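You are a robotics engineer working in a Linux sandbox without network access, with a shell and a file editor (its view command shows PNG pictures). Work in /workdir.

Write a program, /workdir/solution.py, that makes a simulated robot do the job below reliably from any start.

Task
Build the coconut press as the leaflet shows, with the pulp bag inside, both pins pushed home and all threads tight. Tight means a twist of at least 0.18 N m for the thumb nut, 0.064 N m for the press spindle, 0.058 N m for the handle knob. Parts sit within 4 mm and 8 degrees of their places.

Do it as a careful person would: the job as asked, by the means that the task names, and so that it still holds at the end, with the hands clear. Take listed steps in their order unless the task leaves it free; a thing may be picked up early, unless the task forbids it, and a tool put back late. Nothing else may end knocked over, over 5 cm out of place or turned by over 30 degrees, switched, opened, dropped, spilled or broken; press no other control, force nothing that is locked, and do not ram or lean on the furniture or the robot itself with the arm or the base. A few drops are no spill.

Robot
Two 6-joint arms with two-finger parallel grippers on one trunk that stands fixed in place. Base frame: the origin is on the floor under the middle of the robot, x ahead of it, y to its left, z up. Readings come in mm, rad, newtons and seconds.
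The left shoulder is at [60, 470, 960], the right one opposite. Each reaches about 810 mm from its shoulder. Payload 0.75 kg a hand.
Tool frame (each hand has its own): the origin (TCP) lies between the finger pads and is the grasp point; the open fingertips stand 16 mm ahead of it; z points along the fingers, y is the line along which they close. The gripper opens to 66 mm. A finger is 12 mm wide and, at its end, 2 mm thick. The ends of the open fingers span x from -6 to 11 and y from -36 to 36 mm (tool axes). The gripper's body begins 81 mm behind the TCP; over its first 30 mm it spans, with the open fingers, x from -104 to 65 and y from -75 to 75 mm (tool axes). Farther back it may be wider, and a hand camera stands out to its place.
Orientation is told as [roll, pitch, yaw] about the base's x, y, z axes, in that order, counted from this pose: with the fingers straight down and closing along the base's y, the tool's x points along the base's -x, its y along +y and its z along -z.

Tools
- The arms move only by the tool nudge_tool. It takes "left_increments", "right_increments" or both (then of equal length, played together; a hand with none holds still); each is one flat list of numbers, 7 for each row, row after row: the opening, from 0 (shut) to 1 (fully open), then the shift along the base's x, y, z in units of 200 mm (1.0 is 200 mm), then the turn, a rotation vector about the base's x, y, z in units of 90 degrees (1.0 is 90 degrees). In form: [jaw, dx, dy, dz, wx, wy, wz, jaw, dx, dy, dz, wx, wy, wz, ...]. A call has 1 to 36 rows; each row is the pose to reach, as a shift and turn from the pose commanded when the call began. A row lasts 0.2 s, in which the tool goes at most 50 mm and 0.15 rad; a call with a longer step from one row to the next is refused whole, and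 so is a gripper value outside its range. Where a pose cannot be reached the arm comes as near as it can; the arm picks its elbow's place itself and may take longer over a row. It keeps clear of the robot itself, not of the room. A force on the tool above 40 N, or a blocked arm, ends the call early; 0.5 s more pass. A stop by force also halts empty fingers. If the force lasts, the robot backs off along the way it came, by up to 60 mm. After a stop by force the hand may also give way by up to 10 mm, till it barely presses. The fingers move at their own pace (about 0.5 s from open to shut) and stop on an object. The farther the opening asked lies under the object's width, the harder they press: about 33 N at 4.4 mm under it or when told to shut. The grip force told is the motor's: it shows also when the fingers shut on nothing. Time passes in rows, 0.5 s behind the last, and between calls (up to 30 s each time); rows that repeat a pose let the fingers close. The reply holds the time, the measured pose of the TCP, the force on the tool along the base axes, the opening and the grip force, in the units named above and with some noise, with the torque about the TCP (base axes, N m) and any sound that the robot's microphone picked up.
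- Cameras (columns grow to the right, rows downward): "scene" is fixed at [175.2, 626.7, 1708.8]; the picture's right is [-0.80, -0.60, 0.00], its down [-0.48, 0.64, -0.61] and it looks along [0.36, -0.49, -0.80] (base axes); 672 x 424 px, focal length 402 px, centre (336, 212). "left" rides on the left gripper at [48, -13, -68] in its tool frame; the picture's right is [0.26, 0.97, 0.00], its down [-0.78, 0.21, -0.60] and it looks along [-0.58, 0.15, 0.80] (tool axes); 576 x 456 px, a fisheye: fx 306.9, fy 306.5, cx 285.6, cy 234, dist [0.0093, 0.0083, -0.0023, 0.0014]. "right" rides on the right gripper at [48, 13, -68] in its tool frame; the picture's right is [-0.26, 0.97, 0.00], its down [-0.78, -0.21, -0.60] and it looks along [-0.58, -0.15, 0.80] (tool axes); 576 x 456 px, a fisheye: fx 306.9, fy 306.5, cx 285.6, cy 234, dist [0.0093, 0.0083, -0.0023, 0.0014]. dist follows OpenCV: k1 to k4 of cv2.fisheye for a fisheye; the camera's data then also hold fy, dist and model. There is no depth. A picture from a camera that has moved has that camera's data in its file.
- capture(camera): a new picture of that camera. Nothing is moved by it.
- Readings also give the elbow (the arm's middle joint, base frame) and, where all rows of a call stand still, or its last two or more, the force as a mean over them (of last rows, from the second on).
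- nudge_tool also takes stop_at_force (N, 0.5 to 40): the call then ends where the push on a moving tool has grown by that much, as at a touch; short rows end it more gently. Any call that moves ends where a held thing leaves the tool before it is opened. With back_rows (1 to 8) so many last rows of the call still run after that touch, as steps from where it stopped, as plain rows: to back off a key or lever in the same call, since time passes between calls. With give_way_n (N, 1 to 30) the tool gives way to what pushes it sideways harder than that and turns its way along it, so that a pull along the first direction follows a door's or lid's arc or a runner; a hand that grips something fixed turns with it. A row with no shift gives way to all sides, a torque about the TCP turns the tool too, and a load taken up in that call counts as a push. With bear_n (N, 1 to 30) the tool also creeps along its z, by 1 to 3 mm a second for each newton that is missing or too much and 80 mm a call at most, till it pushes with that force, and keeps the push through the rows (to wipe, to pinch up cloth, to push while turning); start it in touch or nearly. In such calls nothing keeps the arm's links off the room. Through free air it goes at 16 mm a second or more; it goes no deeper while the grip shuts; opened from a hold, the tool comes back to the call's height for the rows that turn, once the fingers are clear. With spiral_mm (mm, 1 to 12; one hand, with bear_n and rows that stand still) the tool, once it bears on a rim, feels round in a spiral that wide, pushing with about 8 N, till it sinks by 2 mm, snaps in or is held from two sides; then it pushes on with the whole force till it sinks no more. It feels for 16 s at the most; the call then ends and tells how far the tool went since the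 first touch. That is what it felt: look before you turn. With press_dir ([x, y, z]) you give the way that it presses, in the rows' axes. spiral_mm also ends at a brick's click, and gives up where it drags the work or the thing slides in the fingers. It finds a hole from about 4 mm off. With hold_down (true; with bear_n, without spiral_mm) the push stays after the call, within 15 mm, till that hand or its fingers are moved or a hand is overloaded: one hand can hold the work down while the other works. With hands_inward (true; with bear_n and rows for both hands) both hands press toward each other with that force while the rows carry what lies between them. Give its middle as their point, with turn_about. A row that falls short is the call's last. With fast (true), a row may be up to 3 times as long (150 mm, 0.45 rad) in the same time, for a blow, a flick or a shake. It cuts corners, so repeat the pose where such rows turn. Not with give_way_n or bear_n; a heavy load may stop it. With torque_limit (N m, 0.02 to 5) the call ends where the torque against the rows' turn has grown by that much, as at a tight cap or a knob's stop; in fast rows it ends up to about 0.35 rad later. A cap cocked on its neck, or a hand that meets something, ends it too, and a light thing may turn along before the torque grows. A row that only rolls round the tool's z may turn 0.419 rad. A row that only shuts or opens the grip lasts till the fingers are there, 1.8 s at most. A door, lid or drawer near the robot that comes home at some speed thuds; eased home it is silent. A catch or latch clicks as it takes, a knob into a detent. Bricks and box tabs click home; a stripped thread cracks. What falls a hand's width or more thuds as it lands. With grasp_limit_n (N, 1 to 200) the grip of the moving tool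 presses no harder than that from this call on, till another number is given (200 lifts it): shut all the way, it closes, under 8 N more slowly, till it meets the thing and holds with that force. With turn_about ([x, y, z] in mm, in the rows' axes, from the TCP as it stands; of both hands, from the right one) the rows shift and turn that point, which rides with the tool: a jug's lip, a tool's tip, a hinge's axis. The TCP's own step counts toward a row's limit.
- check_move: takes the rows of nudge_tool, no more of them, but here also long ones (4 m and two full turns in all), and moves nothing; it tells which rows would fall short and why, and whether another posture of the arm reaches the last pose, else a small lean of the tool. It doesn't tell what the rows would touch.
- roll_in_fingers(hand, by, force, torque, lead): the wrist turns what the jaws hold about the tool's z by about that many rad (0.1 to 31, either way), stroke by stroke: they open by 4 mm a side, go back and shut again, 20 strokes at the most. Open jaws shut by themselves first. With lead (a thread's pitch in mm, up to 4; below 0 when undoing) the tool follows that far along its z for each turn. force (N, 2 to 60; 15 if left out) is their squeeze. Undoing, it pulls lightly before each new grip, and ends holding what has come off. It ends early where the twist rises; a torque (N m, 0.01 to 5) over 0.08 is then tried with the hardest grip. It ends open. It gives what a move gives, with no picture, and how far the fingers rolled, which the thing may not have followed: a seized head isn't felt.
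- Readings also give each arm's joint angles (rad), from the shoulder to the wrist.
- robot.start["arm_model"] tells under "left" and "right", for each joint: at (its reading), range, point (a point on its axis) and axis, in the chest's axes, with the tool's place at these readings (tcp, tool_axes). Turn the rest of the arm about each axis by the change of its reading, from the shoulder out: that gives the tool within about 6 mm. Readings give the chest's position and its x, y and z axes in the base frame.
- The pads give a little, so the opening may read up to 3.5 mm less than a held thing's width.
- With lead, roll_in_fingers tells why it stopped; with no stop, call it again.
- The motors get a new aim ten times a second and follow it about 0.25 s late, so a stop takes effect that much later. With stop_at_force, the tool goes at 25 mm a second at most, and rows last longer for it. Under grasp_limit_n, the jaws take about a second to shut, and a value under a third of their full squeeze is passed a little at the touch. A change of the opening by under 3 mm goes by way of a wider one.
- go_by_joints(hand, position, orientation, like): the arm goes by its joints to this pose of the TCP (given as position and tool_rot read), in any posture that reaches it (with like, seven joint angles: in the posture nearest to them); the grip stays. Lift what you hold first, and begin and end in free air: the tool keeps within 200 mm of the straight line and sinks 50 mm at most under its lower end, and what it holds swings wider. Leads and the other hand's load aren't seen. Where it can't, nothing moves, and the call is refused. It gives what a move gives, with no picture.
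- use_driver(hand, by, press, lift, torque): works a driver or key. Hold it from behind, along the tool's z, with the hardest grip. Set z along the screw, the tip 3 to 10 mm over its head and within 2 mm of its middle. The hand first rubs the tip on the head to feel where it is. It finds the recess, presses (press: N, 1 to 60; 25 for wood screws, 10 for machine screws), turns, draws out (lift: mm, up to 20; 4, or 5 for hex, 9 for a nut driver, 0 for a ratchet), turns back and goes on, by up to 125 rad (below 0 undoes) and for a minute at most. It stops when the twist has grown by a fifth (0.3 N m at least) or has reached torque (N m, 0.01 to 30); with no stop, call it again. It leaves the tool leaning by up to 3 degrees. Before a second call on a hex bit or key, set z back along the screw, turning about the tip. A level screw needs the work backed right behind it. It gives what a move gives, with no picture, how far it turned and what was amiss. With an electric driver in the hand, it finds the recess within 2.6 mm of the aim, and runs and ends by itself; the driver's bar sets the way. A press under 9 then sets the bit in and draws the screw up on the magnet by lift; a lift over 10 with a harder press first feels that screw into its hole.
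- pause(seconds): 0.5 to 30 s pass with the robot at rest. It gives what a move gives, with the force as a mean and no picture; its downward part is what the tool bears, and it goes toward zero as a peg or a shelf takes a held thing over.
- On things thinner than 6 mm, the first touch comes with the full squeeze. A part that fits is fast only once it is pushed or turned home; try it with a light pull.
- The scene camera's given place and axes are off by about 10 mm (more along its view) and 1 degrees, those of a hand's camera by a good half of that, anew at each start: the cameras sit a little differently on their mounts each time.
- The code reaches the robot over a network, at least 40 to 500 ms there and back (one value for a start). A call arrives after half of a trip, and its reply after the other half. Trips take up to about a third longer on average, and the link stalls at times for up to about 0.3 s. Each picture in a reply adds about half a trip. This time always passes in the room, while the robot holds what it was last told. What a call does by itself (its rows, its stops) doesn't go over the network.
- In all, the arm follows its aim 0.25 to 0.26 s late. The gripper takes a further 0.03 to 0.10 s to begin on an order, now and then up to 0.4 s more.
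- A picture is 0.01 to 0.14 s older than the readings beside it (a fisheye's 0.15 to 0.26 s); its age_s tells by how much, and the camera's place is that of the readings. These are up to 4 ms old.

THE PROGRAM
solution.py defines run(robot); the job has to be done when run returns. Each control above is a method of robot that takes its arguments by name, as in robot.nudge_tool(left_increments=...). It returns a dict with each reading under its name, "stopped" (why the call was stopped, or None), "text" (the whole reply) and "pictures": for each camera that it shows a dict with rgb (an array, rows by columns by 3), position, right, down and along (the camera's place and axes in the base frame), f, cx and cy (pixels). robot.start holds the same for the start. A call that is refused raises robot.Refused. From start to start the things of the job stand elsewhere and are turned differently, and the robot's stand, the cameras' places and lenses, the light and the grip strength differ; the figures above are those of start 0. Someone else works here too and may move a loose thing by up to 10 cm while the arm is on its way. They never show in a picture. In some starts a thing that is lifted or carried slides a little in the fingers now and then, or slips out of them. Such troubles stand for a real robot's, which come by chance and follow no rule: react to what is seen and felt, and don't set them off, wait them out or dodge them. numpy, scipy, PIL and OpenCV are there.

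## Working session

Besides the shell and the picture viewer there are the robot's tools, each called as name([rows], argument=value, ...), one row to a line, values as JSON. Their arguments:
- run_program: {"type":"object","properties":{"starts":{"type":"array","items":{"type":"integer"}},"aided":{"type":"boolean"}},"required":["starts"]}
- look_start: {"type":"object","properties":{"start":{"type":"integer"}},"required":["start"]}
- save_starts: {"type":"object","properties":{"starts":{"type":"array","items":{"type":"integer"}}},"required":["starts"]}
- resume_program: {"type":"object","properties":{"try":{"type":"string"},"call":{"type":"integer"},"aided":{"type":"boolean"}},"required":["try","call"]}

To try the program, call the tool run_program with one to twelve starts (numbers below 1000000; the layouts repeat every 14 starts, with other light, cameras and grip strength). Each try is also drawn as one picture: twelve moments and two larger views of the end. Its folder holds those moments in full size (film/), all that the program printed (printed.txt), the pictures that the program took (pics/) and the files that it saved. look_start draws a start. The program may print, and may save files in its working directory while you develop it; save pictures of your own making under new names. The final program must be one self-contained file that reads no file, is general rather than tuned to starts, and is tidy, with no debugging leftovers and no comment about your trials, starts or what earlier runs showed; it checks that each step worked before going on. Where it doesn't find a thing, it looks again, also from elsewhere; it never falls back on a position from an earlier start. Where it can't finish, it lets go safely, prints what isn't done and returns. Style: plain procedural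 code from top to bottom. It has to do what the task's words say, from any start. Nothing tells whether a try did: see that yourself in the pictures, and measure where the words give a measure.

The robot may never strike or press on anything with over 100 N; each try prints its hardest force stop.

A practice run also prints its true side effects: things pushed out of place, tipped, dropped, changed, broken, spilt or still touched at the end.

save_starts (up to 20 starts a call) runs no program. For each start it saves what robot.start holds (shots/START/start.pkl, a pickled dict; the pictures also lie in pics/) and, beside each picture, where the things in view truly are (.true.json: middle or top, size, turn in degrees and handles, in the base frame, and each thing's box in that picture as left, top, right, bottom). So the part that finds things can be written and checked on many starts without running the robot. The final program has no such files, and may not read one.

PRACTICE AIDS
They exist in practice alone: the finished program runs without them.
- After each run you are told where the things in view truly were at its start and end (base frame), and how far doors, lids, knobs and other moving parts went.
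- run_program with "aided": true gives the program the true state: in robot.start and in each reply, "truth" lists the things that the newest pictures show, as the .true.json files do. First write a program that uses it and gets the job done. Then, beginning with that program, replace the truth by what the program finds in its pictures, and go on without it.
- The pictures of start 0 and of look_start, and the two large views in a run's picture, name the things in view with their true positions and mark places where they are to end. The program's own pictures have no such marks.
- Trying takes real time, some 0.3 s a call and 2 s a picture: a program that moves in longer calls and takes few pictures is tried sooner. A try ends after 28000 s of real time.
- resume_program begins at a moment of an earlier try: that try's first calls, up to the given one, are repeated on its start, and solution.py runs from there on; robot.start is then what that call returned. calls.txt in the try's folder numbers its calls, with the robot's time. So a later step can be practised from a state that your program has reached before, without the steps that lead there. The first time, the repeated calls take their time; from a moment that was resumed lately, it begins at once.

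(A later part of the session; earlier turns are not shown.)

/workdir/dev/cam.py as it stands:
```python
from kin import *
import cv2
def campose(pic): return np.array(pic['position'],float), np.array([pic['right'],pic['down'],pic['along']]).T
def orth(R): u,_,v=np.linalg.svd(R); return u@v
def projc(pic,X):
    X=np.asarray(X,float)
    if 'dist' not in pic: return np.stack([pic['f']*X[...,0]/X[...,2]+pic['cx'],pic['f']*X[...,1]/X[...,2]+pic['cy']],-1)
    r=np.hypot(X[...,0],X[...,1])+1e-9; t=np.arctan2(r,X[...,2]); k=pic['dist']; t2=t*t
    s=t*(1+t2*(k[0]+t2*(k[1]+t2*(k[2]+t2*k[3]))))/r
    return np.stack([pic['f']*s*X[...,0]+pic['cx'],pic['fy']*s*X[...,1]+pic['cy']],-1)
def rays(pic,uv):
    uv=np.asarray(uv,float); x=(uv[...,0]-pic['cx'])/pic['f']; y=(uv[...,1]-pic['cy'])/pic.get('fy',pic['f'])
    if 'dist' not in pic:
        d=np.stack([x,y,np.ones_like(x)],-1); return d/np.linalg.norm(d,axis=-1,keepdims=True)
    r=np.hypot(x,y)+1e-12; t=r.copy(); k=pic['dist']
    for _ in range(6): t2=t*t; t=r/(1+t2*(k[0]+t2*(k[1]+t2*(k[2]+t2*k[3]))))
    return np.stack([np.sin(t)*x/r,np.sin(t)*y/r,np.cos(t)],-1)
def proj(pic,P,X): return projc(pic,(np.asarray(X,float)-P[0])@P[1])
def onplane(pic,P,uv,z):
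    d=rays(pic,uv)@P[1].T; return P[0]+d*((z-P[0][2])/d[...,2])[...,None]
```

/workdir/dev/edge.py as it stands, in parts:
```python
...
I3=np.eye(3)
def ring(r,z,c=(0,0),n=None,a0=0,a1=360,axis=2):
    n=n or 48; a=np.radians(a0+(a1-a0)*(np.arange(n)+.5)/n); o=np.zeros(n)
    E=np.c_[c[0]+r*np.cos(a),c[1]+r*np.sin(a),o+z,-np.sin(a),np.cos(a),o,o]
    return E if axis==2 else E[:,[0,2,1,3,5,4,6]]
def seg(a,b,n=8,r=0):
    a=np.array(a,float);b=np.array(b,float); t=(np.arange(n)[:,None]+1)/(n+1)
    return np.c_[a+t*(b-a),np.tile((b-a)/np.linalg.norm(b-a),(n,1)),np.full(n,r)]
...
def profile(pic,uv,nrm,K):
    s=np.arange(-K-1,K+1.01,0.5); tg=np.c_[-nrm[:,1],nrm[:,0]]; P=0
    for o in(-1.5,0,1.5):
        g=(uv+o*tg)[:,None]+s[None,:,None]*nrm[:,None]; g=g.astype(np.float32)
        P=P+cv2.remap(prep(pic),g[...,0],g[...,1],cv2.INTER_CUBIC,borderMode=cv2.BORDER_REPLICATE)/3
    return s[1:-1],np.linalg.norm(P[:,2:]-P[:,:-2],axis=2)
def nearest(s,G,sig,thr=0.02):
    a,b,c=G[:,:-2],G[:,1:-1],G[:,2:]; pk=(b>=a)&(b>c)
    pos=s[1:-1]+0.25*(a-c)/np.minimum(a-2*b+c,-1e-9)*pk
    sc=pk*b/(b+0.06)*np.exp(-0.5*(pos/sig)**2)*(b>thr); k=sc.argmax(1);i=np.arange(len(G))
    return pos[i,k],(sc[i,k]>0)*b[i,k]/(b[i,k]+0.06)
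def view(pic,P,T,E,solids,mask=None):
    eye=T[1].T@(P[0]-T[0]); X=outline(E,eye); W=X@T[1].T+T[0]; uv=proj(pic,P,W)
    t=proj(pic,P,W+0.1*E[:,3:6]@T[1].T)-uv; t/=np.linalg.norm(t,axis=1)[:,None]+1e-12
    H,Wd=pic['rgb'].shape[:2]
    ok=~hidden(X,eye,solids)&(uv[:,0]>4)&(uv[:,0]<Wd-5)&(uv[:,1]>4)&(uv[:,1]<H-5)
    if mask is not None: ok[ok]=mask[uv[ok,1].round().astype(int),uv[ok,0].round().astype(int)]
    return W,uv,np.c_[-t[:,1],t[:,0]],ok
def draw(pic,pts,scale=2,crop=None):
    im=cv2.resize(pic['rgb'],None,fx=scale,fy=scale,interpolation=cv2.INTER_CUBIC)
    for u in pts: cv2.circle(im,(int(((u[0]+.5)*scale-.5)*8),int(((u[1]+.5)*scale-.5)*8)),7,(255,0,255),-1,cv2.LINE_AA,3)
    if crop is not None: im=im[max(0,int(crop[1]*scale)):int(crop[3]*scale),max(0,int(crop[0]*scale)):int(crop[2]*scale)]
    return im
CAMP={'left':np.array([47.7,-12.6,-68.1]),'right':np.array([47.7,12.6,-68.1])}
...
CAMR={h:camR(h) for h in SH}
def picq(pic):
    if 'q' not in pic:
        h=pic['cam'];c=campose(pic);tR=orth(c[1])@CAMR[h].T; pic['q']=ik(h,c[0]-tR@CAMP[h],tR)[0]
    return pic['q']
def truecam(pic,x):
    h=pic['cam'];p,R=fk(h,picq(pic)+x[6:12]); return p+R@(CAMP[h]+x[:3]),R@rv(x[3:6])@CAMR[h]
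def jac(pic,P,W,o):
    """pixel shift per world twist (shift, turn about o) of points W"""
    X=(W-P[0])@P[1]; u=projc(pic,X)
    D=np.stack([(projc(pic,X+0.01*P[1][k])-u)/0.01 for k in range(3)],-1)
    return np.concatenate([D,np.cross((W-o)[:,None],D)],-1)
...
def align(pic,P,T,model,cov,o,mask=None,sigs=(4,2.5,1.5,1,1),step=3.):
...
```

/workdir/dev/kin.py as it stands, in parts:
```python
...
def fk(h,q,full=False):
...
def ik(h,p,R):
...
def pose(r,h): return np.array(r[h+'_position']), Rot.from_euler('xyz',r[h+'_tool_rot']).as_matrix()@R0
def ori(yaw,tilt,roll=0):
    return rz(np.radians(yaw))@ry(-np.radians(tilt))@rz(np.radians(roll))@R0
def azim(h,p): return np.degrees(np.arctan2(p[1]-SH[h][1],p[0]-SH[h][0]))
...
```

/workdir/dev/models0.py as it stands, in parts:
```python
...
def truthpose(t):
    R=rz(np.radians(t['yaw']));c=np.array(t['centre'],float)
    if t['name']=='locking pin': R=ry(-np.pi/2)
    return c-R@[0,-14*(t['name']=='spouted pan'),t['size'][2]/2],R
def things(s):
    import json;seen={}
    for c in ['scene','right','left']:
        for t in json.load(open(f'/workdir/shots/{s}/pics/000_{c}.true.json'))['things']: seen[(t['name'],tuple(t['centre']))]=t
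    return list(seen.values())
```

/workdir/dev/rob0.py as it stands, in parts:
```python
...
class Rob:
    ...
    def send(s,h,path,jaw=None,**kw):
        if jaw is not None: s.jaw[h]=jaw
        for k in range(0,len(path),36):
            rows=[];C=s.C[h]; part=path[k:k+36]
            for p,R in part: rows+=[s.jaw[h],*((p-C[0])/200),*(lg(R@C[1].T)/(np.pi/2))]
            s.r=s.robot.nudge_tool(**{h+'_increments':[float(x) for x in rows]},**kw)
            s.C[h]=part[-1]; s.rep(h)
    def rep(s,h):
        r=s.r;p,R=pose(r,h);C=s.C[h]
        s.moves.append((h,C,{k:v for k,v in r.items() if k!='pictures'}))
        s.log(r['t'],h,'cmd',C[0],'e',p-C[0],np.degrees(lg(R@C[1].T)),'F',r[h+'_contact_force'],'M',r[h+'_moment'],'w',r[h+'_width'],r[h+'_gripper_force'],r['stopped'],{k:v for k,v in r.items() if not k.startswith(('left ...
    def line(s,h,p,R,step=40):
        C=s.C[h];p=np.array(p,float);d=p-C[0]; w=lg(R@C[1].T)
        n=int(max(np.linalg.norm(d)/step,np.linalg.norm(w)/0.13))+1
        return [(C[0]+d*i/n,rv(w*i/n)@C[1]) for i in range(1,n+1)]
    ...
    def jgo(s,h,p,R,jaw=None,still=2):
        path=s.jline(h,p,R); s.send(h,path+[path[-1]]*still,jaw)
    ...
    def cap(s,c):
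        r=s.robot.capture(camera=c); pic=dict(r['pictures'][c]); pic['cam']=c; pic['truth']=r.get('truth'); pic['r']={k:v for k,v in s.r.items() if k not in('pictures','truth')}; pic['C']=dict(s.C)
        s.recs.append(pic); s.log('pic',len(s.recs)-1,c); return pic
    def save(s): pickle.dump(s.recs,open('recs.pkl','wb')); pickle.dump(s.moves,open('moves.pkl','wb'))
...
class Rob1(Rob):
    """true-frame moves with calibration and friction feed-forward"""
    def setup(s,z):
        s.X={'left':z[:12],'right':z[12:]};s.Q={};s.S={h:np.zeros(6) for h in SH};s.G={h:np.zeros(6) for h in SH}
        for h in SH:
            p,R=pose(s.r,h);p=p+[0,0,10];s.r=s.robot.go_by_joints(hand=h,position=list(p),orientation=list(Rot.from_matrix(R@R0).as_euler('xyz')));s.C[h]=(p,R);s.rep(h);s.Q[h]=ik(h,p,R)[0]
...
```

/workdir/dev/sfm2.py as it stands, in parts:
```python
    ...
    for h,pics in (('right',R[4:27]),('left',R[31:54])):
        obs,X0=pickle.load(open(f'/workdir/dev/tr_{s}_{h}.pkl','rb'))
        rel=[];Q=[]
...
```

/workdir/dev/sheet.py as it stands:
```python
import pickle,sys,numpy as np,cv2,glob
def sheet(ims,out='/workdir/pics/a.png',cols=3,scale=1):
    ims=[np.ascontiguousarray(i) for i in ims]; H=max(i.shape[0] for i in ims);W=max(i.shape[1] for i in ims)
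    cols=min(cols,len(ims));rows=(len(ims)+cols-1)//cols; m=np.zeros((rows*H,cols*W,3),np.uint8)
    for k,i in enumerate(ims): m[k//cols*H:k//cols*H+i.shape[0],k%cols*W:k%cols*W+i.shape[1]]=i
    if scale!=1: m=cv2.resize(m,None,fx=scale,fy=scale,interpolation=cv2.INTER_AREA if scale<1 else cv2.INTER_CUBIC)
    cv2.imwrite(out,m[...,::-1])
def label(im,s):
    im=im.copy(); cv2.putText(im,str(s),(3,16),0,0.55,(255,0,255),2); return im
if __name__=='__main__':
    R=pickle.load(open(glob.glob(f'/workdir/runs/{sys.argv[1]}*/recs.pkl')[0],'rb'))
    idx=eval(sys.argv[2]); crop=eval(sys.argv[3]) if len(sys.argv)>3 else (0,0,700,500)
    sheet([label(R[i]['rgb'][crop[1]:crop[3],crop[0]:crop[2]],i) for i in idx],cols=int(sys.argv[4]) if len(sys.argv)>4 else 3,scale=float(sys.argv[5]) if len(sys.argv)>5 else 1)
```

```bash
cd /workdir; python3 -c "
import pickle
d=pickle.load(open('shots/0/start.pkl','rb'))
for h in ('left','right'): print(d['arm_model'][h]['range'])
print(d.keys())"
cat > solution.py <<'E'
import sys,os; os.environ['OMP_NUM_THREADS']='1'; sys.path.insert(0,'/workdir/dev')
from rob0 import *
def run(robot):
    b=Rob1(robot); b.setup(np.zeros(24))
    try:
        for h,p,t,ro in [('right',[520,-150,860],25,20),('left',[420,300,850],0,-30)]:
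            R=ori(azim(h,p)+15,t,ro);b.jgo(h,p,R);q=ik(h,np.array(p,float),R)[0]
            def go(*ds,still=4):
                path=[fk(h,q+d) for d in ds];b.send(h,path+[path[-1]]*still)
            u=np.array([1,1,-1,1,1,1.]);a=np.array([.03,.08,.05,.06,.06,.06])*u
            for s in(1,-1):
                for k in range(3): go(*[-s*a*f for f in(.3,.6,1,1,1,.6,.3,.1,0)])
                for k in range(1,9): go(s*u*k*.0005)
            sag=np.array([0,.022,.005,0,0,0]);f=np.array([.003,.018,.006,.003,.004,.004])
            for j in range(-1,6):
                s=np.ones(6)
                if j>=0:s[j]=-1
                go(*[-sag+s*f*(1 if i>3 else -1)-s*.025*k for i,k in enumerate((0,.5,1,1,1,.6,.3,.1,0))]);go(-sag,still=1);b.cap(h);b.r=b.robot.pause(seconds=.5);b.rep(h)
            for s in(1,-1,1):
                go(*[-sag-s*a*k for k in(.3,.6,.6,.3)],still=0);go(*[-sag+f*k*(-1)**i for i,k in enumerate(np.linspace(1.6,.6,10))],-sag,still=1)
    finally: b.save()
E
```

```text
[[-3.05433, 3.05433], [-1.81514, 1.22173], [0.0, 0.0], [0.03491, 3.10669], [-3.05433, 3.05433], [-1.8326, 2.19911], [-3.05433, 3.05433]]
[[-3.05433, 3.05433], [-1.81514, 1.22173], [0.0, 0.0], [0.03491, 3.10669], [-3.05433, 3.05433], [-1.8326, 2.19911], [-3.05433, 3.05433]]
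dict_keys(['stopped', 'text', 't', 'left_position', 'left_tool_rot', 'left_contact_force', 'left_moment', 'left_width', 'left_gripper_force', 'left_joint angles', 'left_elbow', 'right_position', 'right_tool_rot', 'right_contact_force', 'right_moment', 'right_width', 'right_gripper_force', 'right_joint angles', 'right_elbow', 'chest position', 'chest axes', 'pictures', 'arm_model'])
```

run_program(starts=[5,3])

```text
start 5: the program ran to its end; ended at 194 s after 116 calls; force stops 0; side effects: none; picture: runs/008_start5/film.png
truly, at the start (base frame, mm): press base middle [461.0, 28.0, 775.0], turned -91.0 degrees; square column middle [526.0, -292.0, 839.0], turned -90.0 degrees; locking pin middle [351.0, -262.0, 766.0], turned -90.0 degrees; thick washer middle [488.0, -262.0, 753.0], turned -33.0 degrees; square column middle [526.0, -362.0, 839.0], turned -90.0 degrees; locking pin middle [351.0, -318.0, 766.0], turned -90.0 degrees; thick washer middle [490.0, -317.0, 753.0], turned 41.0 degrees; milk cup middle [288.0, 76.0, 756.0], turned -21.0 degrees; little sieve middle [395.0, 482.0, 752.0], turned 21.0 degrees; spouted pan middle [526.0, 415.0, 759.0], turned -170.0 degrees; drain dish middle [554.0, 244.0, 763.0], turned -90.0 degrees; perforated barrel middle [428.0, 238.0, 785.0], turned -90.0 degrees; pulp bag middle [372.0, -162.0, 777.0], turned -35.0 degrees; pressure disc middle [349.0, 347.0, 770.0], turned -81.0 degrees; cross bar middle [570.0, -315.0, 766.0], turned 90.0 degrees; turning handle middle [682.0, -279.0, 746.0], turned -51.0 degrees
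truly, at the end (base frame, mm): press base middle [461.0, 28.0, 775.0], turned -91.0 degrees; square column middle [526.0, -292.0, 839.0], turned -90.0 degrees; locking pin middle [351.0, -262.0, 766.0], turned -90.0 degrees; thick washer middle [488.0, -262.0, 753.0], turned -33.0 degrees; square column middle [526.0, -362.0, 839.0], turned -90.0 degrees; locking pin middle [351.0, -318.0, 766.0], turned -90.0 degrees; thick washer middle [490.0, -317.0, 753.0], turned 41.0 degrees; milk cup middle [288.0, 76.0, 756.0], turned -21.0 degrees; little sieve middle [395.0, 482.0, 752.0], turned 21.0 degrees; spouted pan middle [526.0, 415.0, 759.0], turned -170.0 degrees; drain dish middle [554.0, 244.0, 763.0], turned -90.0 degrees; perforated barrel middle [429.0, 238.0, 785.0], turned -90.0 degrees; pulp bag middle [372.0, -162.0, 777.0], turned -35.0 degrees; pressure disc middle [349.0, 347.0, 770.0], turned -81.0 degrees; cross bar middle [570.0, -315.0, 766.0], turned 90.0 degrees; turning handle middle [682.0, -279.0, 746.0], turned -51.0 degrees

start 3: the program ran to its end; ended at 219 s after 116 calls; force stops 0; side effects: none; picture: runs/008_start3/film.png
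truly, at the start (base frame, mm): press base middle [511.0, 28.0, 775.0], turned -90.0 degrees; square column middle [576.0, -292.0, 839.0], turned -90.0 degrees; locking pin middle [401.0, -262.0, 766.0], turned -90.0 degrees; thick washer middle [643.0, -270.0, 753.0], turned 51.0 degrees; square column middle [576.0, -362.0, 839.0], turned -90.0 degrees; locking pin middle [401.0, -318.0, 766.0], turned -90.0 degrees; thick washer middle [624.0, -394.0, 753.0], turned 145.0 degrees; milk cup middle [369.0, 319.0, 766.0], turned -1.0 degrees; little sieve middle [367.0, 240.0, 762.0], turned -59.0 degrees; spouted pan middle [591.0, 455.0, 759.0], turned -96.0 degrees; drain dish middle [605.0, 248.0, 763.0], turned -89.0 degrees; perforated barrel middle [479.0, 239.0, 785.0], turned -89.0 degrees; pulp bag middle [398.0, -174.0, 777.0], turned -90.0 degrees; pressure disc middle [382.0, 482.0, 766.0], turned 61.0 degrees; cross bar middle [693.0, -266.0, 760.0], turned 65.0 degrees; turning handle middle [491.0, -176.0, 756.0], turned -116.0 degrees
truly, at the end (base frame, mm): press base middle [511.0, 28.0, 775.0], turned -90.0 degrees; square column middle [576.0, -292.0, 839.0], turned -90.0 degrees; locking pin middle [401.0, -262.0, 766.0], turned -90.0 degrees; thick washer middle [643.0, -270.0, 753.0], turned 51.0 degrees; square column middle [576.0, -362.0, 839.0], turned -90.0 degrees; locking pin middle [401.0, -318.0, 766.0], turned -90.0 degrees; milk cup middle [369.0, 319.0, 766.0], turned -1.0 degrees; little sieve middle [367.0, 240.0, 762.0], turned -59.0 degrees; spouted pan middle [591.0, 455.0, 759.0], turned -96.0 degrees; drain dish middle [605.0, 248.0, 763.0], turned -89.0 degrees; perforated barrel middle [479.0, 239.0, 785.0],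 turned -89.0 degrees; pulp bag middle [398.0, -174.0, 777.0], turned -90.0 degrees; pressure disc middle [382.0, 482.0, 766.0], turned 61.0 degrees; cross bar middle [693.0, -266.0, 760.0], turned 65.0 degrees; turning handle middle [461.0, -179.0, 756.0], turned -114.0 degrees; thumb nut middle [364.0, -399.0, 757.0], turned 7.0 degrees
```

```bash
cd /workdir/dev; cat > fr5.py <<'E'
from edge import *
import pickle,sys,glob
np.set_printoptions(precision=1,suppress=True,linewidth=220)
def qest(r,h):
    qj=np.array(r[h+'_joint angles'])[[0,1,3,4,5,6]];p,R,P,A=fk(h,qj,True);p1,R1=pose(r,h)
    J=np.r_[np.cross(A,p-P).T/0.1,A.T/0.0005,np.eye(6)/0.0006]
    return qj+np.linalg.lstsq(J,np.r_[(p1-p)/.1,lg(R1@R.T)/.0005,np.zeros(6)],rcond=None)[0]
if __name__=='__main__':
  for s in(5,3):
    M=pickle.load(open(f'../runs/008_start{s}/moves.pkl','rb'))
    for hh in ['right']+['left']*(s==3):
        L=[m for m in M if m[0]==hh][2:]
        for i,(h,C,r) in enumerate(L):
            if i<14 and s==5 or i<22 and s==3 and hh=='right' or i>=43 and i%2==0:print(s,h[0],i,(qest(r,h)-ik(h,*C)[0])*1e3,pose(r,h)[0]-C[0])
    R=pickle.load(open(f'../runs/008_start{s}/recs.pkl','rb'));X=np.load(f'cal{s}.npy')
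    for k0,x in((0,X[12:]),(7,X[:12])):
        a=R[k0];g=lambda p:cv2.cvtColor(p['rgb'],cv2.COLOR_RGB2GRAY);m=cv2.erode((cv2.blur(g(a),(9,9))>70).astype(np.uint8),np.ones((15,15)));m[230:]=0
        u=cv2.goodFeaturesToTrack(g(a),200,.02,6,mask=m);W=onplane(a,truecam(a,x),u[:,0],755)
        for j in range(6):
            b=R[k0+1+j];v=cv2.calcOpticalFlowPyrLK(g(a),g(b),u,None)[0][:,0]
            print(s,a['cam'],j,'dq',(picq(b)-picq(a))*1e3,'flow res x10',10*np.median(v-proj(b,truecam(b,x),W),0))
E
python3 fr5.py
```

```text
5 r 0 [ -0.9   5.9   8.3 -11.   -0.5   5.2] [-1.8 -3.3 -6.4]
5 r 1 [-2.1  6.5  5.1 -7.8  5.6 -1.9] [-1.8 -3.4 -6. ]
5 r 2 [-2.6  2.4 13.8 -2.4  1.8 -5. ] [-3.4 -4.1 -6.3]
5 r 3 [-2.7  2.2 13.5 -3.1  1.4 -6.3] [-3.  -4.1 -6.1]
5 r 4 [-2.5  2.9 10.7 -3.2  3.3 -4. ] [-2.7 -3.7 -5.6]
5 r 5 [-1.2  4.5 10.1 -4.6  2.  -2. ] [-2.9 -3.1 -6.3]
5 r 6 [-1.5  4.7  8.9 -4.9  2.4 -2.9] [-2.5 -3.1 -6.1]
5 r 7 [-1.7  4.8  8.8 -4.9  1.2 -3.3] [-2.2 -3.2 -5.9]
5 r 8 [-0.9  5.2  7.3 -5.9  1.9 -0.7] [-2.  -2.8 -5.7]
5 r 9 [-1.3  5.3  6.5 -6.5  1.8 -1. ] [-1.6 -2.9 -5.5]
5 r 10 [-0.7  5.8  7.  -6.7  1.  -1.1] [-1.9 -2.7 -5.8]
5 r 11 [ 3.3 47.9  1.3  0.7  1.9  4.7] [ -6.4  -1.6 -27.3]
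5 r 12 [ 0.2 46.7 -0.4  0.4  6.8  2. ] [ -5.6  -3.  -26.4]
5 r 13 [ 0.9 47.4  3.4  2.3  0.5 -0.1] [ -6.1  -2.9 -27.5]
5 r 44 [-0.9  8.7 10.  -4.7  2.2  4.1] [-3.2 -3.2 -8.7]
5 r 46 [ 0.  34.3  8.2 -2.9  2.1 -2.1] [ -5.4  -3.6 -22.3]
5 r 48 [ 2.5 14.8  6.3 -4.6  5.3  1.3] [ -4.3  -1.5 -11. ]
5 right 0 dq [-0.   1.6  2.5 -1.   8.6  5.5] flow res x10 [  4.4 -13.9]
5 right 1 dq [ 0.   8.  -2.5  2.1  4.2 -2.8] flow res x10 [ -2.3 -19.2]
5 right 2 dq [-0.8  0.5 -4.7  2.5  6.3 -1.5] flow res x10 [  4.2 -11.5]
5 right 3 dq [-1.7 -1.5 -2.4 -4.  10.7 -1.6] flow res x10 [  3.3 -12.9]
5 right 4 dq [ 1.8 -2.1  1.7 -1.7  5.1  8.1] flow res x10 [ -4.7 -12. ]
5 right 5 dq [-1.8 -3.5  2.1 -3.   5.5 -1. ] flow res x10 [ 3.  -4.9]
5 left 0 dq [-3.4 -3.9  3.   0.   4.6 -1.4] flow res x10 [5.2 4.1]
5 left 1 dq [-2.5 -3.2  4.3 -1.8  0.1  0.5] flow res x10 [2.2 7. ]
5 left 2 dq [ 0.6 -3.   3.9 -2.3 -1.7  3.5] flow res x10 [2.  3.1]
5 left 3 dq [-1.7  0.2  1.6 -1.4  1.5  0.2] flow res x10 [-2.5  1.9]
5 left 4 dq [-1.7 -4.3  3.7 -2.9 -3.7  0.3] flow res x10 [-5.7 -0.9]
5 left 5 dq [-1.6 -1.5  0.8 -0.5  0.8 -4.3] flow res x10 [-0.8 24.9]
3 r 0 [-3.3  5.5 15.4 -1.4 -3.4 -2.1] [-3.  -4.4 -8.2]
3 r 1 [-3.2  1.9 17.2 -5.9 -4.8 -0.1] [-2.8 -4.9 -6.7]
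3 r 2 [-3.5  3.5 15.4 -4.7 -4.4 -4.3] [-2.3 -4.7 -7. ]
3 r 3 [-1.7  3.7 14.4 -4.9 -4.6 -4.2] [-2.6 -3.6 -6.8]
3 r 4 [-1.7  3.8 13.8 -5.5 -4.7 -4.3] [-2.4 -3.6 -6.6]
3 r 5 [-1.9  4.1 13.  -6.2 -4.7 -5.5] [-2.2 -3.7 -6.6]
3 r 6 [-1.7  4.4 12.4 -6.2 -2.9 -3. ] [-2.4 -3.6 -6.7]
3 r 7 [-1.7  4.3 12.2 -6.9 -3.7 -3.3] [-2.  -3.6 -6.5]
3 r 8 [-1.4  4.5 11.4 -7.8 -2.8 -2.2] [-2.1 -3.6 -6.4]
3 r 9 [-0.8  4.5 10.9 -8.3 -1.  -0.3] [-2.5 -3.4 -6.4]
3 r 10 [-1.1  4.3 10.2 -8.7 -0.5 -0.7] [-2.1 -3.4 -6.1]
3 r 11 [ 1.5 46.8 -3.3  2.7  7.5  4.5] [ -5.5  -1.8 -25.5]
3 r 12 [ 3.  46.6 -0.4 -2.5  6.9 11.6] [ -6.3  -2.1 -26.4]
3 r 13 [ 2.6 48.  -1.7  1.2  6.7  5.3] [ -6.3  -1.8 -26.7]
3 r 14 [ 0.9 47.  -0.3  1.3  6.6  3.3] [ -5.9  -2.7 -26.5]
3 r 15 [ 0.9 46.6 -0.3  1.3  6.7  3.8] [ -6.   -2.8 -26.3]
3 r 16 [ 1.1 45.9  0.3  2.4  6.9  3.1] [ -6.1  -2.6 -26.1]
3 r 17 [ 1.1 45.8 -0.9  3.   9.   3.3] [ -6.2  -2.4 -25.7]
3 r 18 [ 1.  45.5  4.   3.2 -1.9  2.2] [ -5.6  -2.4 -26.5]
3 r 19 [ 1.3 43.9  6.5  3.6 -1.7  2.5] [ -6.3  -2.5 -26.4]
3 r 20 [ 1.5 43.2  6.9 -3.8 -0.8  2.8] [ -6.2  -3.4 -26.4]
3 r 21 [ 1.8 42.9  6.3 -2.7 -0.4  3.2] [ -6.2  -3.1 -26.1]
3 r 44 [ 2.2 15.6  9.9 -2.8 -1.7  4.2] [ -4.2  -1.6 -12.2]
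3 r 46 [-1.4 39.   6.4  3.3 -3.  -7.5] [ -4.2  -3.1 -23.8]
3 r 48 [-0.3 15.3  7.1 -4.4  1.6  6.8] [ -3.   -2.6 -11.4]
3 l 44 [-1.1 16.6  5.8  0.3  2.5 -5.3] [-3.7  2.2 -8.2]
3 l 46 [-2.5 26.5  2.5  0.3 -1.5 -8.9] [ -2.8   2.3 -11.3]
3 l 48 [ 2.6 14.2  7.8  0.3  3.3  3.5] [-5.1  1.2 -7.6]
3 right 0 dq [-1.2  0.7  1.   0.5 -0.5 -0.6] flow res x10 [-2.3  0. ]
3 right 1 dq [ 0.6  3.   3.7 -3.8 -2.2  5.8] flow res x10 [-4.   2.7]
3 right 2 dq [ 0.2 -1.9  2.2 -1.4  1.3  4. ] flow res x10 [-1.3  1.7]
3 right 3 dq [-1.1  1.2  1.1 -1.4  0.4  0.2] flow res x10 [-0.7 -0.8]
3 right 4 dq [ 0.3  0.3  2.4 -1.8 -0.4  0. ] flow res x10 [-1.4 -0.7]
3 right 5 dq [0.1 3.  0.7 1.7 2.  0.2] flow res x10 [-1.7  4.7]
3 left 0 dq [-0.7 -0.  -0.7 -0.3  1.   0.5] flow res x10 [-0.3  0.4]
3 left 1 dq [ 3.2 -0.8 -1.4  0.5  1.   4.1] flow res x10 [2.2 2.6]
3 left 2 dq [ 3.6  2.7 -3.5  2.   5.1  4.7] flow res x10 [ 3.7 -2.4]
3 left 3 dq [ 3.3  2.2 -5.1  0.   3.6  1. ] flow res x10 [ 0.  10.2]
3 left 4 dq [ 1.1  0.4  2.4  1.9  0.2 -3.6] flow res x10 [3.8 5.9]
3 left 5 dq [ 2.5 -1.3  1.1  1.8  5.2 -2.2] flow res x10 [3.8 8.8]
```

```bash
cd /workdir/dev; cat > carve.py <<'E'
from edge import *
from sheet import *
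R=pickle.load(open('../runs/007_start3/recs.pkl','rb'));X=np.load('cal3.npy')
xs=np.arange(-120,80,2.);ys=np.arange(-90,91,2.);zs=np.arange(-230,24,2.)
G=np.stack(np.meshgrid(xs,ys,zs,indexing='ij'),-1).reshape(-1,3);cnt=np.zeros(len(G))
for i in (0,1,3,4,5,7,8,9,11,12,13):
    p=R[i];P=truecam(p,X[:12]);T=fk('right',ik('right',*pose(p['r'],'right'))[0]+X[18:])
    uv=proj(p,P,G@T[1].T+T[0]).round().astype(int);m=cv2.dilate((p['rgb'].max(2)<125).astype(np.uint8),np.ones((3,3)))
    cnt+=m[uv[:,1].clip(0,455),uv[:,0].clip(0,575)]
V=(cnt>=11).reshape(len(xs),len(ys),len(zs))
def pic(A,h0,v0):
    im=np.repeat((255-(A>0)*(60+np.minimum(A*6,195))).astype(np.uint8)[...,None],3,2);im=cv2.resize(im,None,fx=6,fy=6,interpolation=0)
    for v in range(-240,100,20):
        u=int((v-h0)*3+3);cv2.line(im,(u,0),(u,2000),(255,120,120),1);cv2.putText(im,str(v),(u,12),0,.4,(0,0,255))
        u=int((v-v0)*3+3);cv2.line(im,(0,u),(2000,u),(255,120,120),1);cv2.putText(im,str(v),(0,u),0,.4,(0,0,255))
    return im
sheet([pic(V.sum(1).T,xs[0],zs[0]),pic(V.sum(0).T,ys[0],zs[0]),pic(V[:,:,30:].sum(2).T,xs[0],ys[0])])
E
OMP_NUM_THREADS=1 python3 carve.py
```

```text
(no output)
```

View /workdir/pics/a.png

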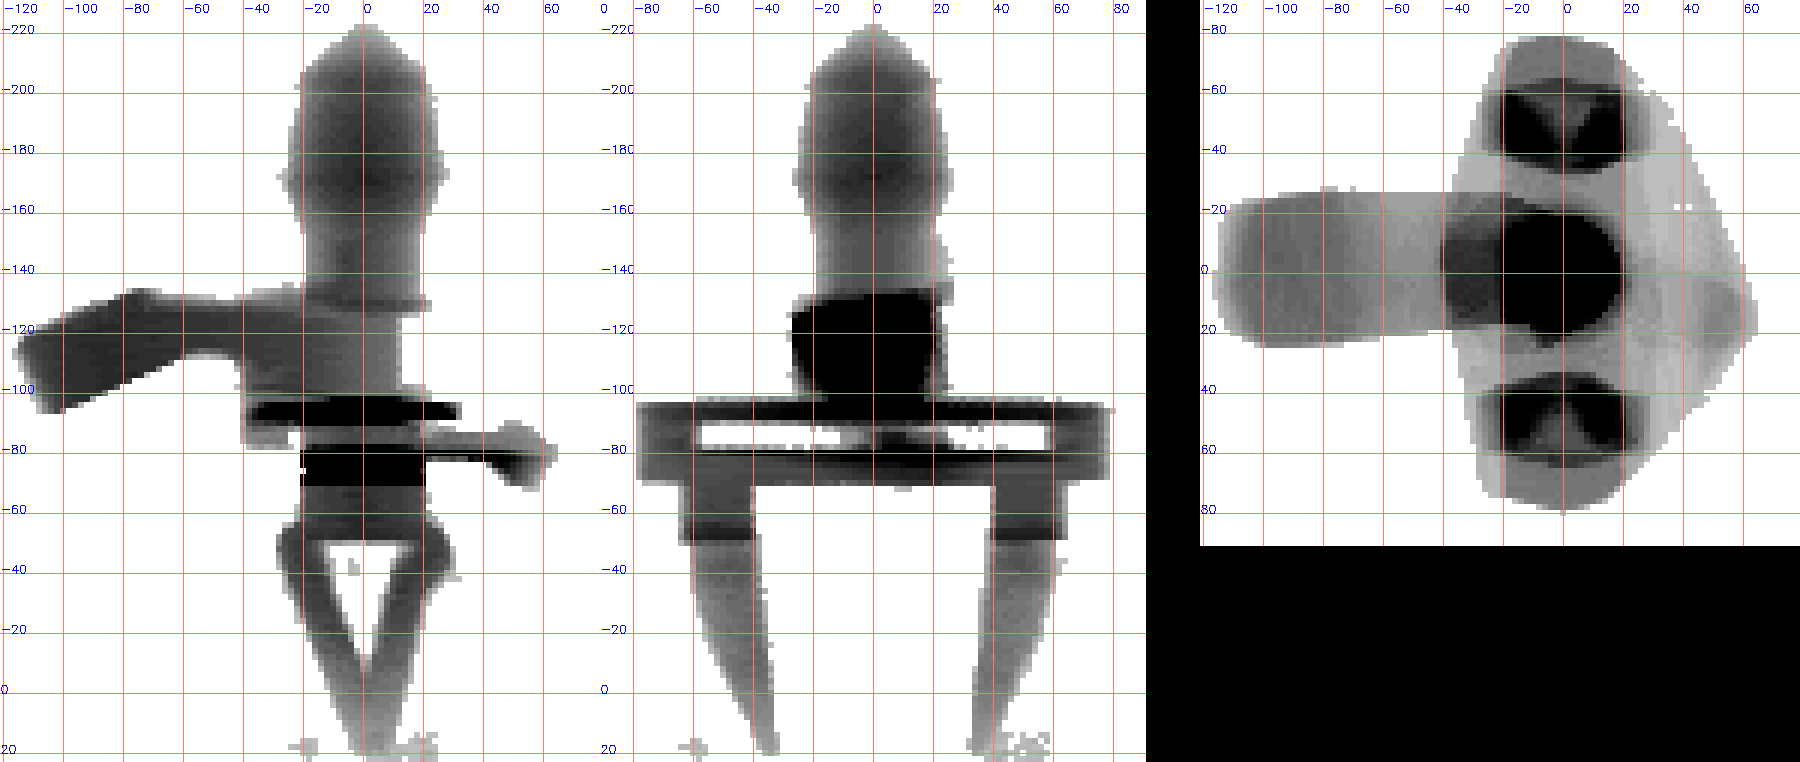

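```bash
cd /workdir
cd dev; python3 - <<'E'
from sheet import *
R=pickle.load(open('../runs/005_start5/recs.pkl','rb'));R3=pickle.load(open('../runs/007_start3/recs.pkl','rb'))
g=lambda im:(255*(im/255.)**0.55).astype(np.uint8)
sheet([label(g(R[i]['rgb']),i) for i in (4,1,3,31,28,30)],cols=3)
E
```

```text
(no output)
```

View /workdir/pics/a.png

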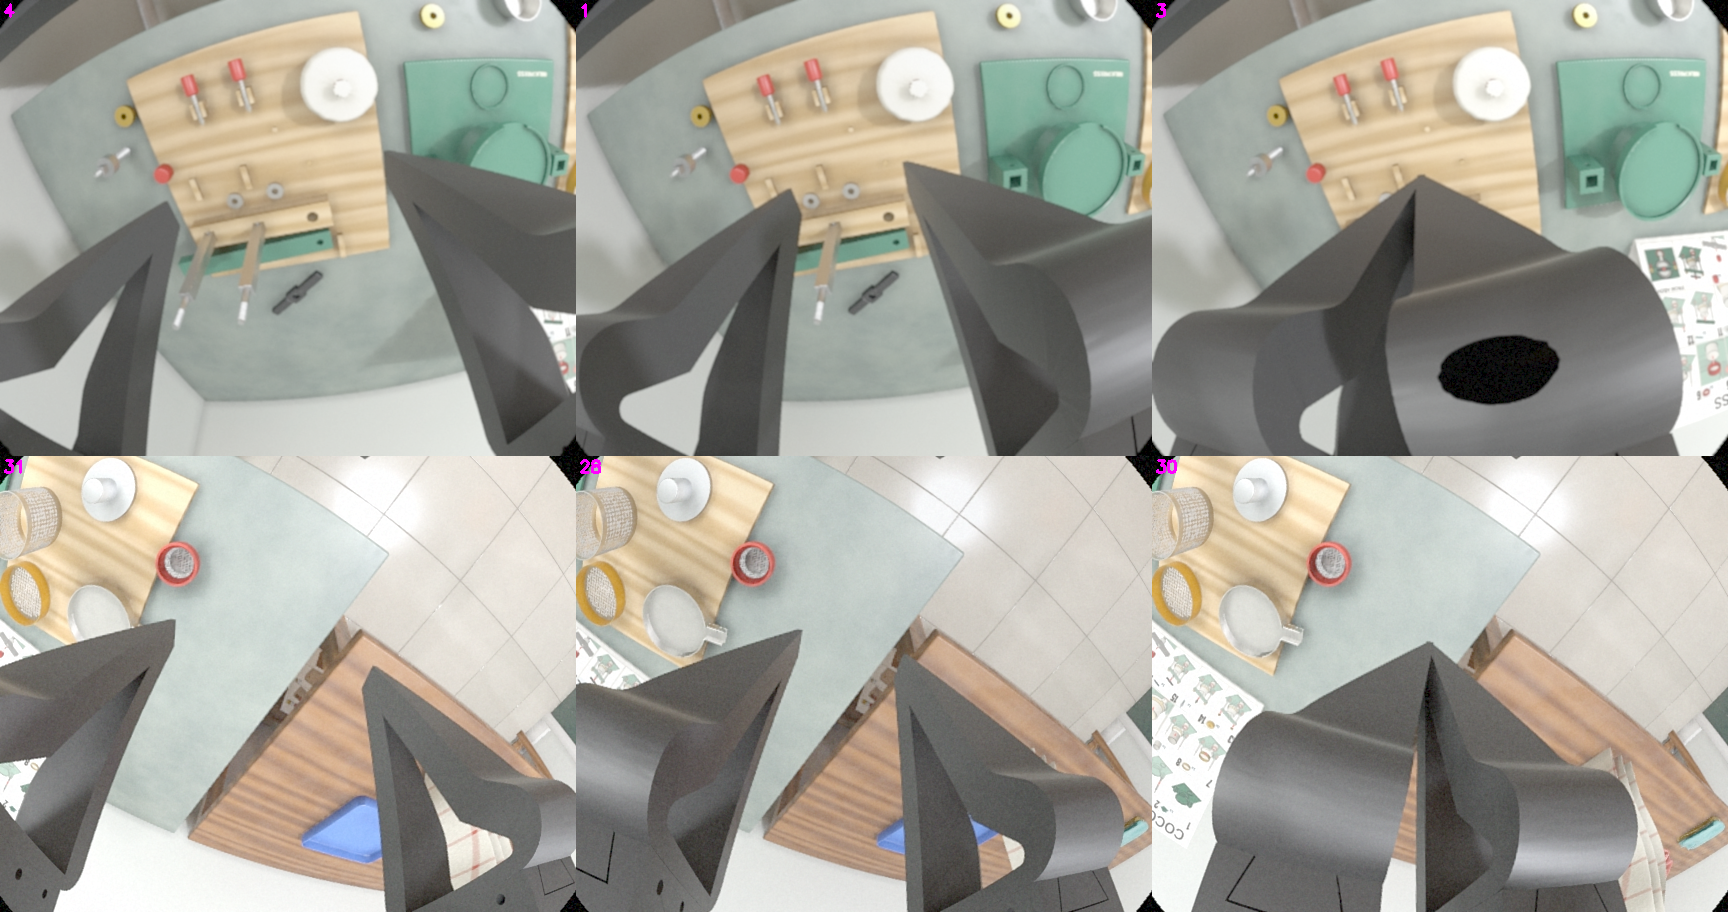

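```bash
cd /workdir/dev; python3 - <<'E'
from sheet import *
R=pickle.load(open('../runs/006_start5/recs.pkl','rb'))
sheet([label(R[i]['rgb'][0:270,110:440],i) for i in (0,2,3,6,8,9,12,15,18,22,24,25,26,27,28,30,31,33,36,40)],'/workdir/pics/b.png',cols=5)
E
```

```text
(no output)
```

View /workdir/pics/b.png

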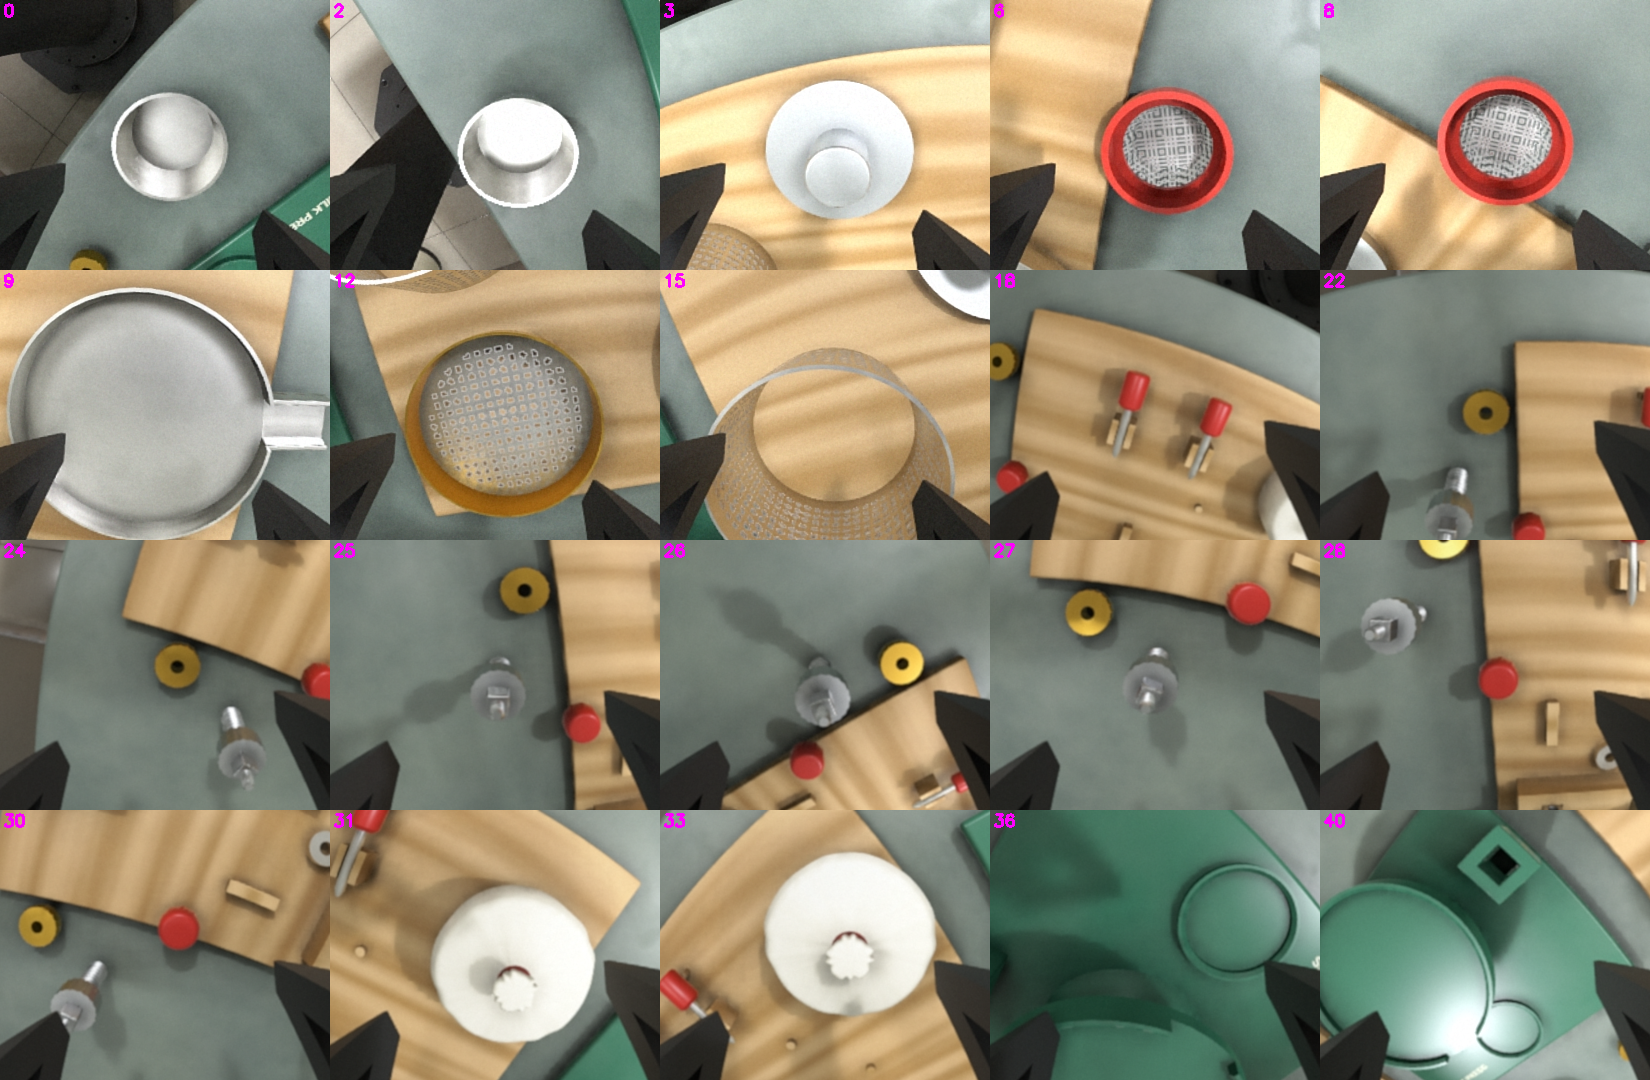

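```bash
cd /workdir/dev; cat > fing.py <<'E'
from edge import *
from sheet import *
np.set_printoptions(precision=2,suppress=True,linewidth=200)
F0=np.array([7.5,1.5,16,16, -2.5,0,-24,5, 16,16.])
def model(F,w):
    E=[]
    for s in(-1,1):
        y=lambda v:s*(w/2+v)
        E+=[seg((F[0],y(F[1]),16),(F[2],y(F[3]),-10),14),seg((F[4],y(F[5]),16),(F[6],y(F[7]),-40),20),seg((F[0]-1,y(F[5]),F[8]),(F[4]+1,y(F[5]),F[9]),6)]
    return np.vstack(E)
def cam(h,x): return CAMP[h]+x[:3],rv(x[3:6])@CAMR[h]
G=[]
for s in(0,1,3,5,8,13):
    R=pickle.load(open(f'../runs/005_start{s}/recs.pkl','rb'))
    for h,ix in(('right',(4,0,1)),('left',(31,27,28))): G.append((s,h,[R[i] for i in ix]))
    del R
z=np.zeros(10+6*len(G));T0=(np.zeros(3),I3)
pr=np.r_[[1,2,4,4,1,1,4,4,.3,1.],np.tile([3,3,4,.012,.012,.012],len(G))]
for rnd in range(3):
  for k,(s,h,ps) in enumerate(G):
    p=ps[0];a=align(p,cam(h,np.zeros(6)),T0,(model(F0+z[:10],p['r'][h+'_width']),[]),np.diag([3,3,4,.008,.008,.008])**2,CAMP[h],step=3,sigs=(8,6,4,3,2));z[10+6*k:16+6*k]=-a['d']
  for sig in(8,6,4,3,2,1.5,1,1)[2*rnd:]:
    H=np.diag(1/pr**2);b=-z/pr**2;res=[]
    for k,(s,h,ps) in enumerate(G):
        P=cam(h,z[10+6*k:16+6*k]);rr=[]
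        for p in ps:
            w0=p['r'][h+'_width'];F=F0+z[:10];E=model(F,w0);W,uv,nrm,ok=view(p,P,T0,E,[]);W,uv,nrm=W[ok],uv[ok],nrm[ok];p['uv']=uv
            r,w=nearest(*profile(p,uv,nrm,int(2.5*sig)),sig*1.3,0.08);A=np.einsum('na,nak->nk',nrm,jac(p,P,W,P[0]))
            B=np.column_stack([((model(F+np.eye(10)[i],w0)-E)[ok,:3]*A[:,:3]).sum(1) for i in range(10)]+[-A]);ix=np.r_[:10,10+6*k:16+6*k]
            v=w/(1+(r/(0.6*sig))**2)/sig**2;H[np.ix_(ix,ix)]+=B.T@(B*v[:,None]);b[ix]+=B.T@(v*r);rr+=list(np.abs(r[w>0]))
        res.append(np.median(rr))
    z+=np.linalg.solve(H,b)
print(F0+z[:10],np.array(res))
for k,(s,h,ps) in enumerate(G):
    x=z[10+6*k:16+6*k];c=np.load(f'cal{s}.npy')[12*(h=='right'):][:6] if s in(3,5,13) else np.zeros(6);print(s,h[0],x[:3],np.degrees(x[3:]),c[:3],np.degrees(c[3:]))
sheet([draw(p,p['uv'],1) for p in G[6][2]+G[9][2]])
E
OMP_NUM_THREADS=1 python3 fing.py
```

```text
[  7.97   1.9   13.19  13.23  -1.81  -0.04 -21.99   5.53  16.02  16.07] [0.1  0.09 0.11 0.08 0.12 0.12 0.14 0.09 0.1  0.1  0.1  0.09]
0 r [-2.47  0.07 -2.34] [ 0.64  0.59 -0.07] [0. 0. 0.] [0. 0. 0.]
0 l [ 2.61 -0.77 -1.21] [ 0.3  -0.16 -0.21] [0. 0. 0.] [0. 0. 0.]
1 r [-3.96 -1.26 10.96] [ 0.49 -0.3   0.38] [0. 0. 0.] [0. 0. 0.]
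1 l [ 1.82  0.93 -2.81] [-0.26 -0.06 -0.09] [0. 0. 0.] [0. 0. 0.]
3 r [-0.95  0.3   0.66] [-0.03 -0.15 -0.29] [-0.25  1.73 -0.35] [-0.09 -0.39  0.17]
3 l [-0.98 -0.04  0.43] [ 0.1   0.15 -0.33] [-1.18  1.    0.33] [0.28 0.21 0.06]
5 r [-4.39  1.46  5.78] [ 0.17 -0.02 -0.79] [-4.42  1.43  3.38] [ 0.16 -0.04 -0.22]
5 l [ 4.29  2.45 -1.15] [-0.55 -0.11 -0.39] [ 5.08  3.67 -1.05] [-0.35 -0.24  0.32]
8 r [ 1.67 -0.68  0.29] [-0.48 -0.36 -0.24] [0. 0. 0.] [0. 0. 0.]
8 l [-1.21  0.2  -1.35] [ 0.08  0.01 -0.18] [0. 0. 0.] [0. 0. 0.]
13 r [-1.23 -2.81 -9.49] [ 0.07  0.48 -0.06] [-1.47 -2.44 -9.7 ] [-0.    0.46 -0.22]
13 l [-5.25 -1.44  7.74] [ 0.05 -0.57 -0.13] [-4.43 -0.39  6.72] [ 0.22 -0.62  0.05]
```

```bash
cd /workdir/dev
cat > col.py <<'E'
from models0 import *
import pickle
np.set_printoptions(precision=2,suppress=True,linewidth=200)
pr={'press base':(70,12),'thick washer':(7.5,6),'milk cup':(10,3),'little sieve':(26.5,25),'spouted pan':(30,3),'drain dish':(51.7,25),'pulp bag':(25,36),'pressure disc':(10,40),'cross bar':(11,18),'turning handle':(9,12),'thumb nut':(9,14)}
for s in(3,5,13):
    pics,z=pickle.load(open(f'fit{s}.pkl','rb'));TH=things(s);c=np.max([t['centre'] for t in TH if t['name']=='square column'],0)
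    L=[(t['name'].split()[-1],ring(*pr[t['name']])[:,:3]+truthpose(t)[0]) for t in TH if t['name'] in pr and t['tilt']<5]
    L+=[('wood',np.r_[ring(130,750,c[:2]+(-70,30)),ring(130,750,c[:2]+(-70,610))][:,:3]),('table',np.r_[ring(220,740,c[:2]+(-70,30)),ring(220,740,c[:2]+(-70,610))][:,:3])]
    for h in SH:
        out=f'{s}{h[0]}'
        for n,W in L:
            v=[]
            for p in pics[:45]:
                if p['cam']!=h: continue
                u=proj(p,p['P'],W).round().astype(int);ok=(u[:,0]>60)&(u[:,0]<510)&(u[:,1]>5)&(u[:,1]<150)
                if ok.sum()>25: k=np.log(p['rgb'][u[ok,1],u[ok,0]]+8.);v.append(np.median(np.c_[k[:,0]-k[:,1],k[:,2]-k[:,1],k[:,1]],0))
            if len(v)>2: v=np.array(v);out+=' %s %.2f,%.2f,%d-%d'%(n,*np.median(v,0)[:2],*np.exp(np.percentile(v[:,2],[15,85])))
        print(out)
E
python3 col.py; python3 - <<'E'
from sheet import *
ims=[label(cv2.imread(f'/workdir/shots/{s}/pics/000_scene.png')[60:424,120:520,::-1],s) for s in range(14)]
sheet(ims,cols=5)
E
```

```text
3l base -0.51,-0.19,126-142 cup 0.00,-0.02,185-223 sieve 0.92,-0.12,86-113 dish 0.23,-0.55,112-124
3r base -0.49,-0.20,123-138 washer -0.02,-0.06,153-185 bag 0.00,-0.00,263-263 handle -0.04,0.00,72-129
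5l base -0.45,-0.17,122-135 cup 0.00,-0.00,164-261 sieve 0.65,-0.05,120-140 dish 0.21,-0.53,109-134 disc -0.01,0.00,238-263
5r base -0.47,-0.19,111-137 washer 0.01,-0.03,170-236 bag 0.00,-0.01,255-263 bar -0.47,-0.19,121-133 handle -0.02,0.00,59-64
13l base -0.52,-0.21,93-109 cup 0.02,-0.03,164-216 sieve 0.60,-0.04,76-123 pan 0.01,-0.04,181-212 dish 0.21,-0.61,102-108 disc -0.00,-0.00,217-229
13r base -0.48,-0.19,116-127 washer 0.00,-0.06,154-171 bag 0.00,-0.03,241-257 bar -0.53,-0.20,116-121 nut 0.00,-0.29,225-263
```

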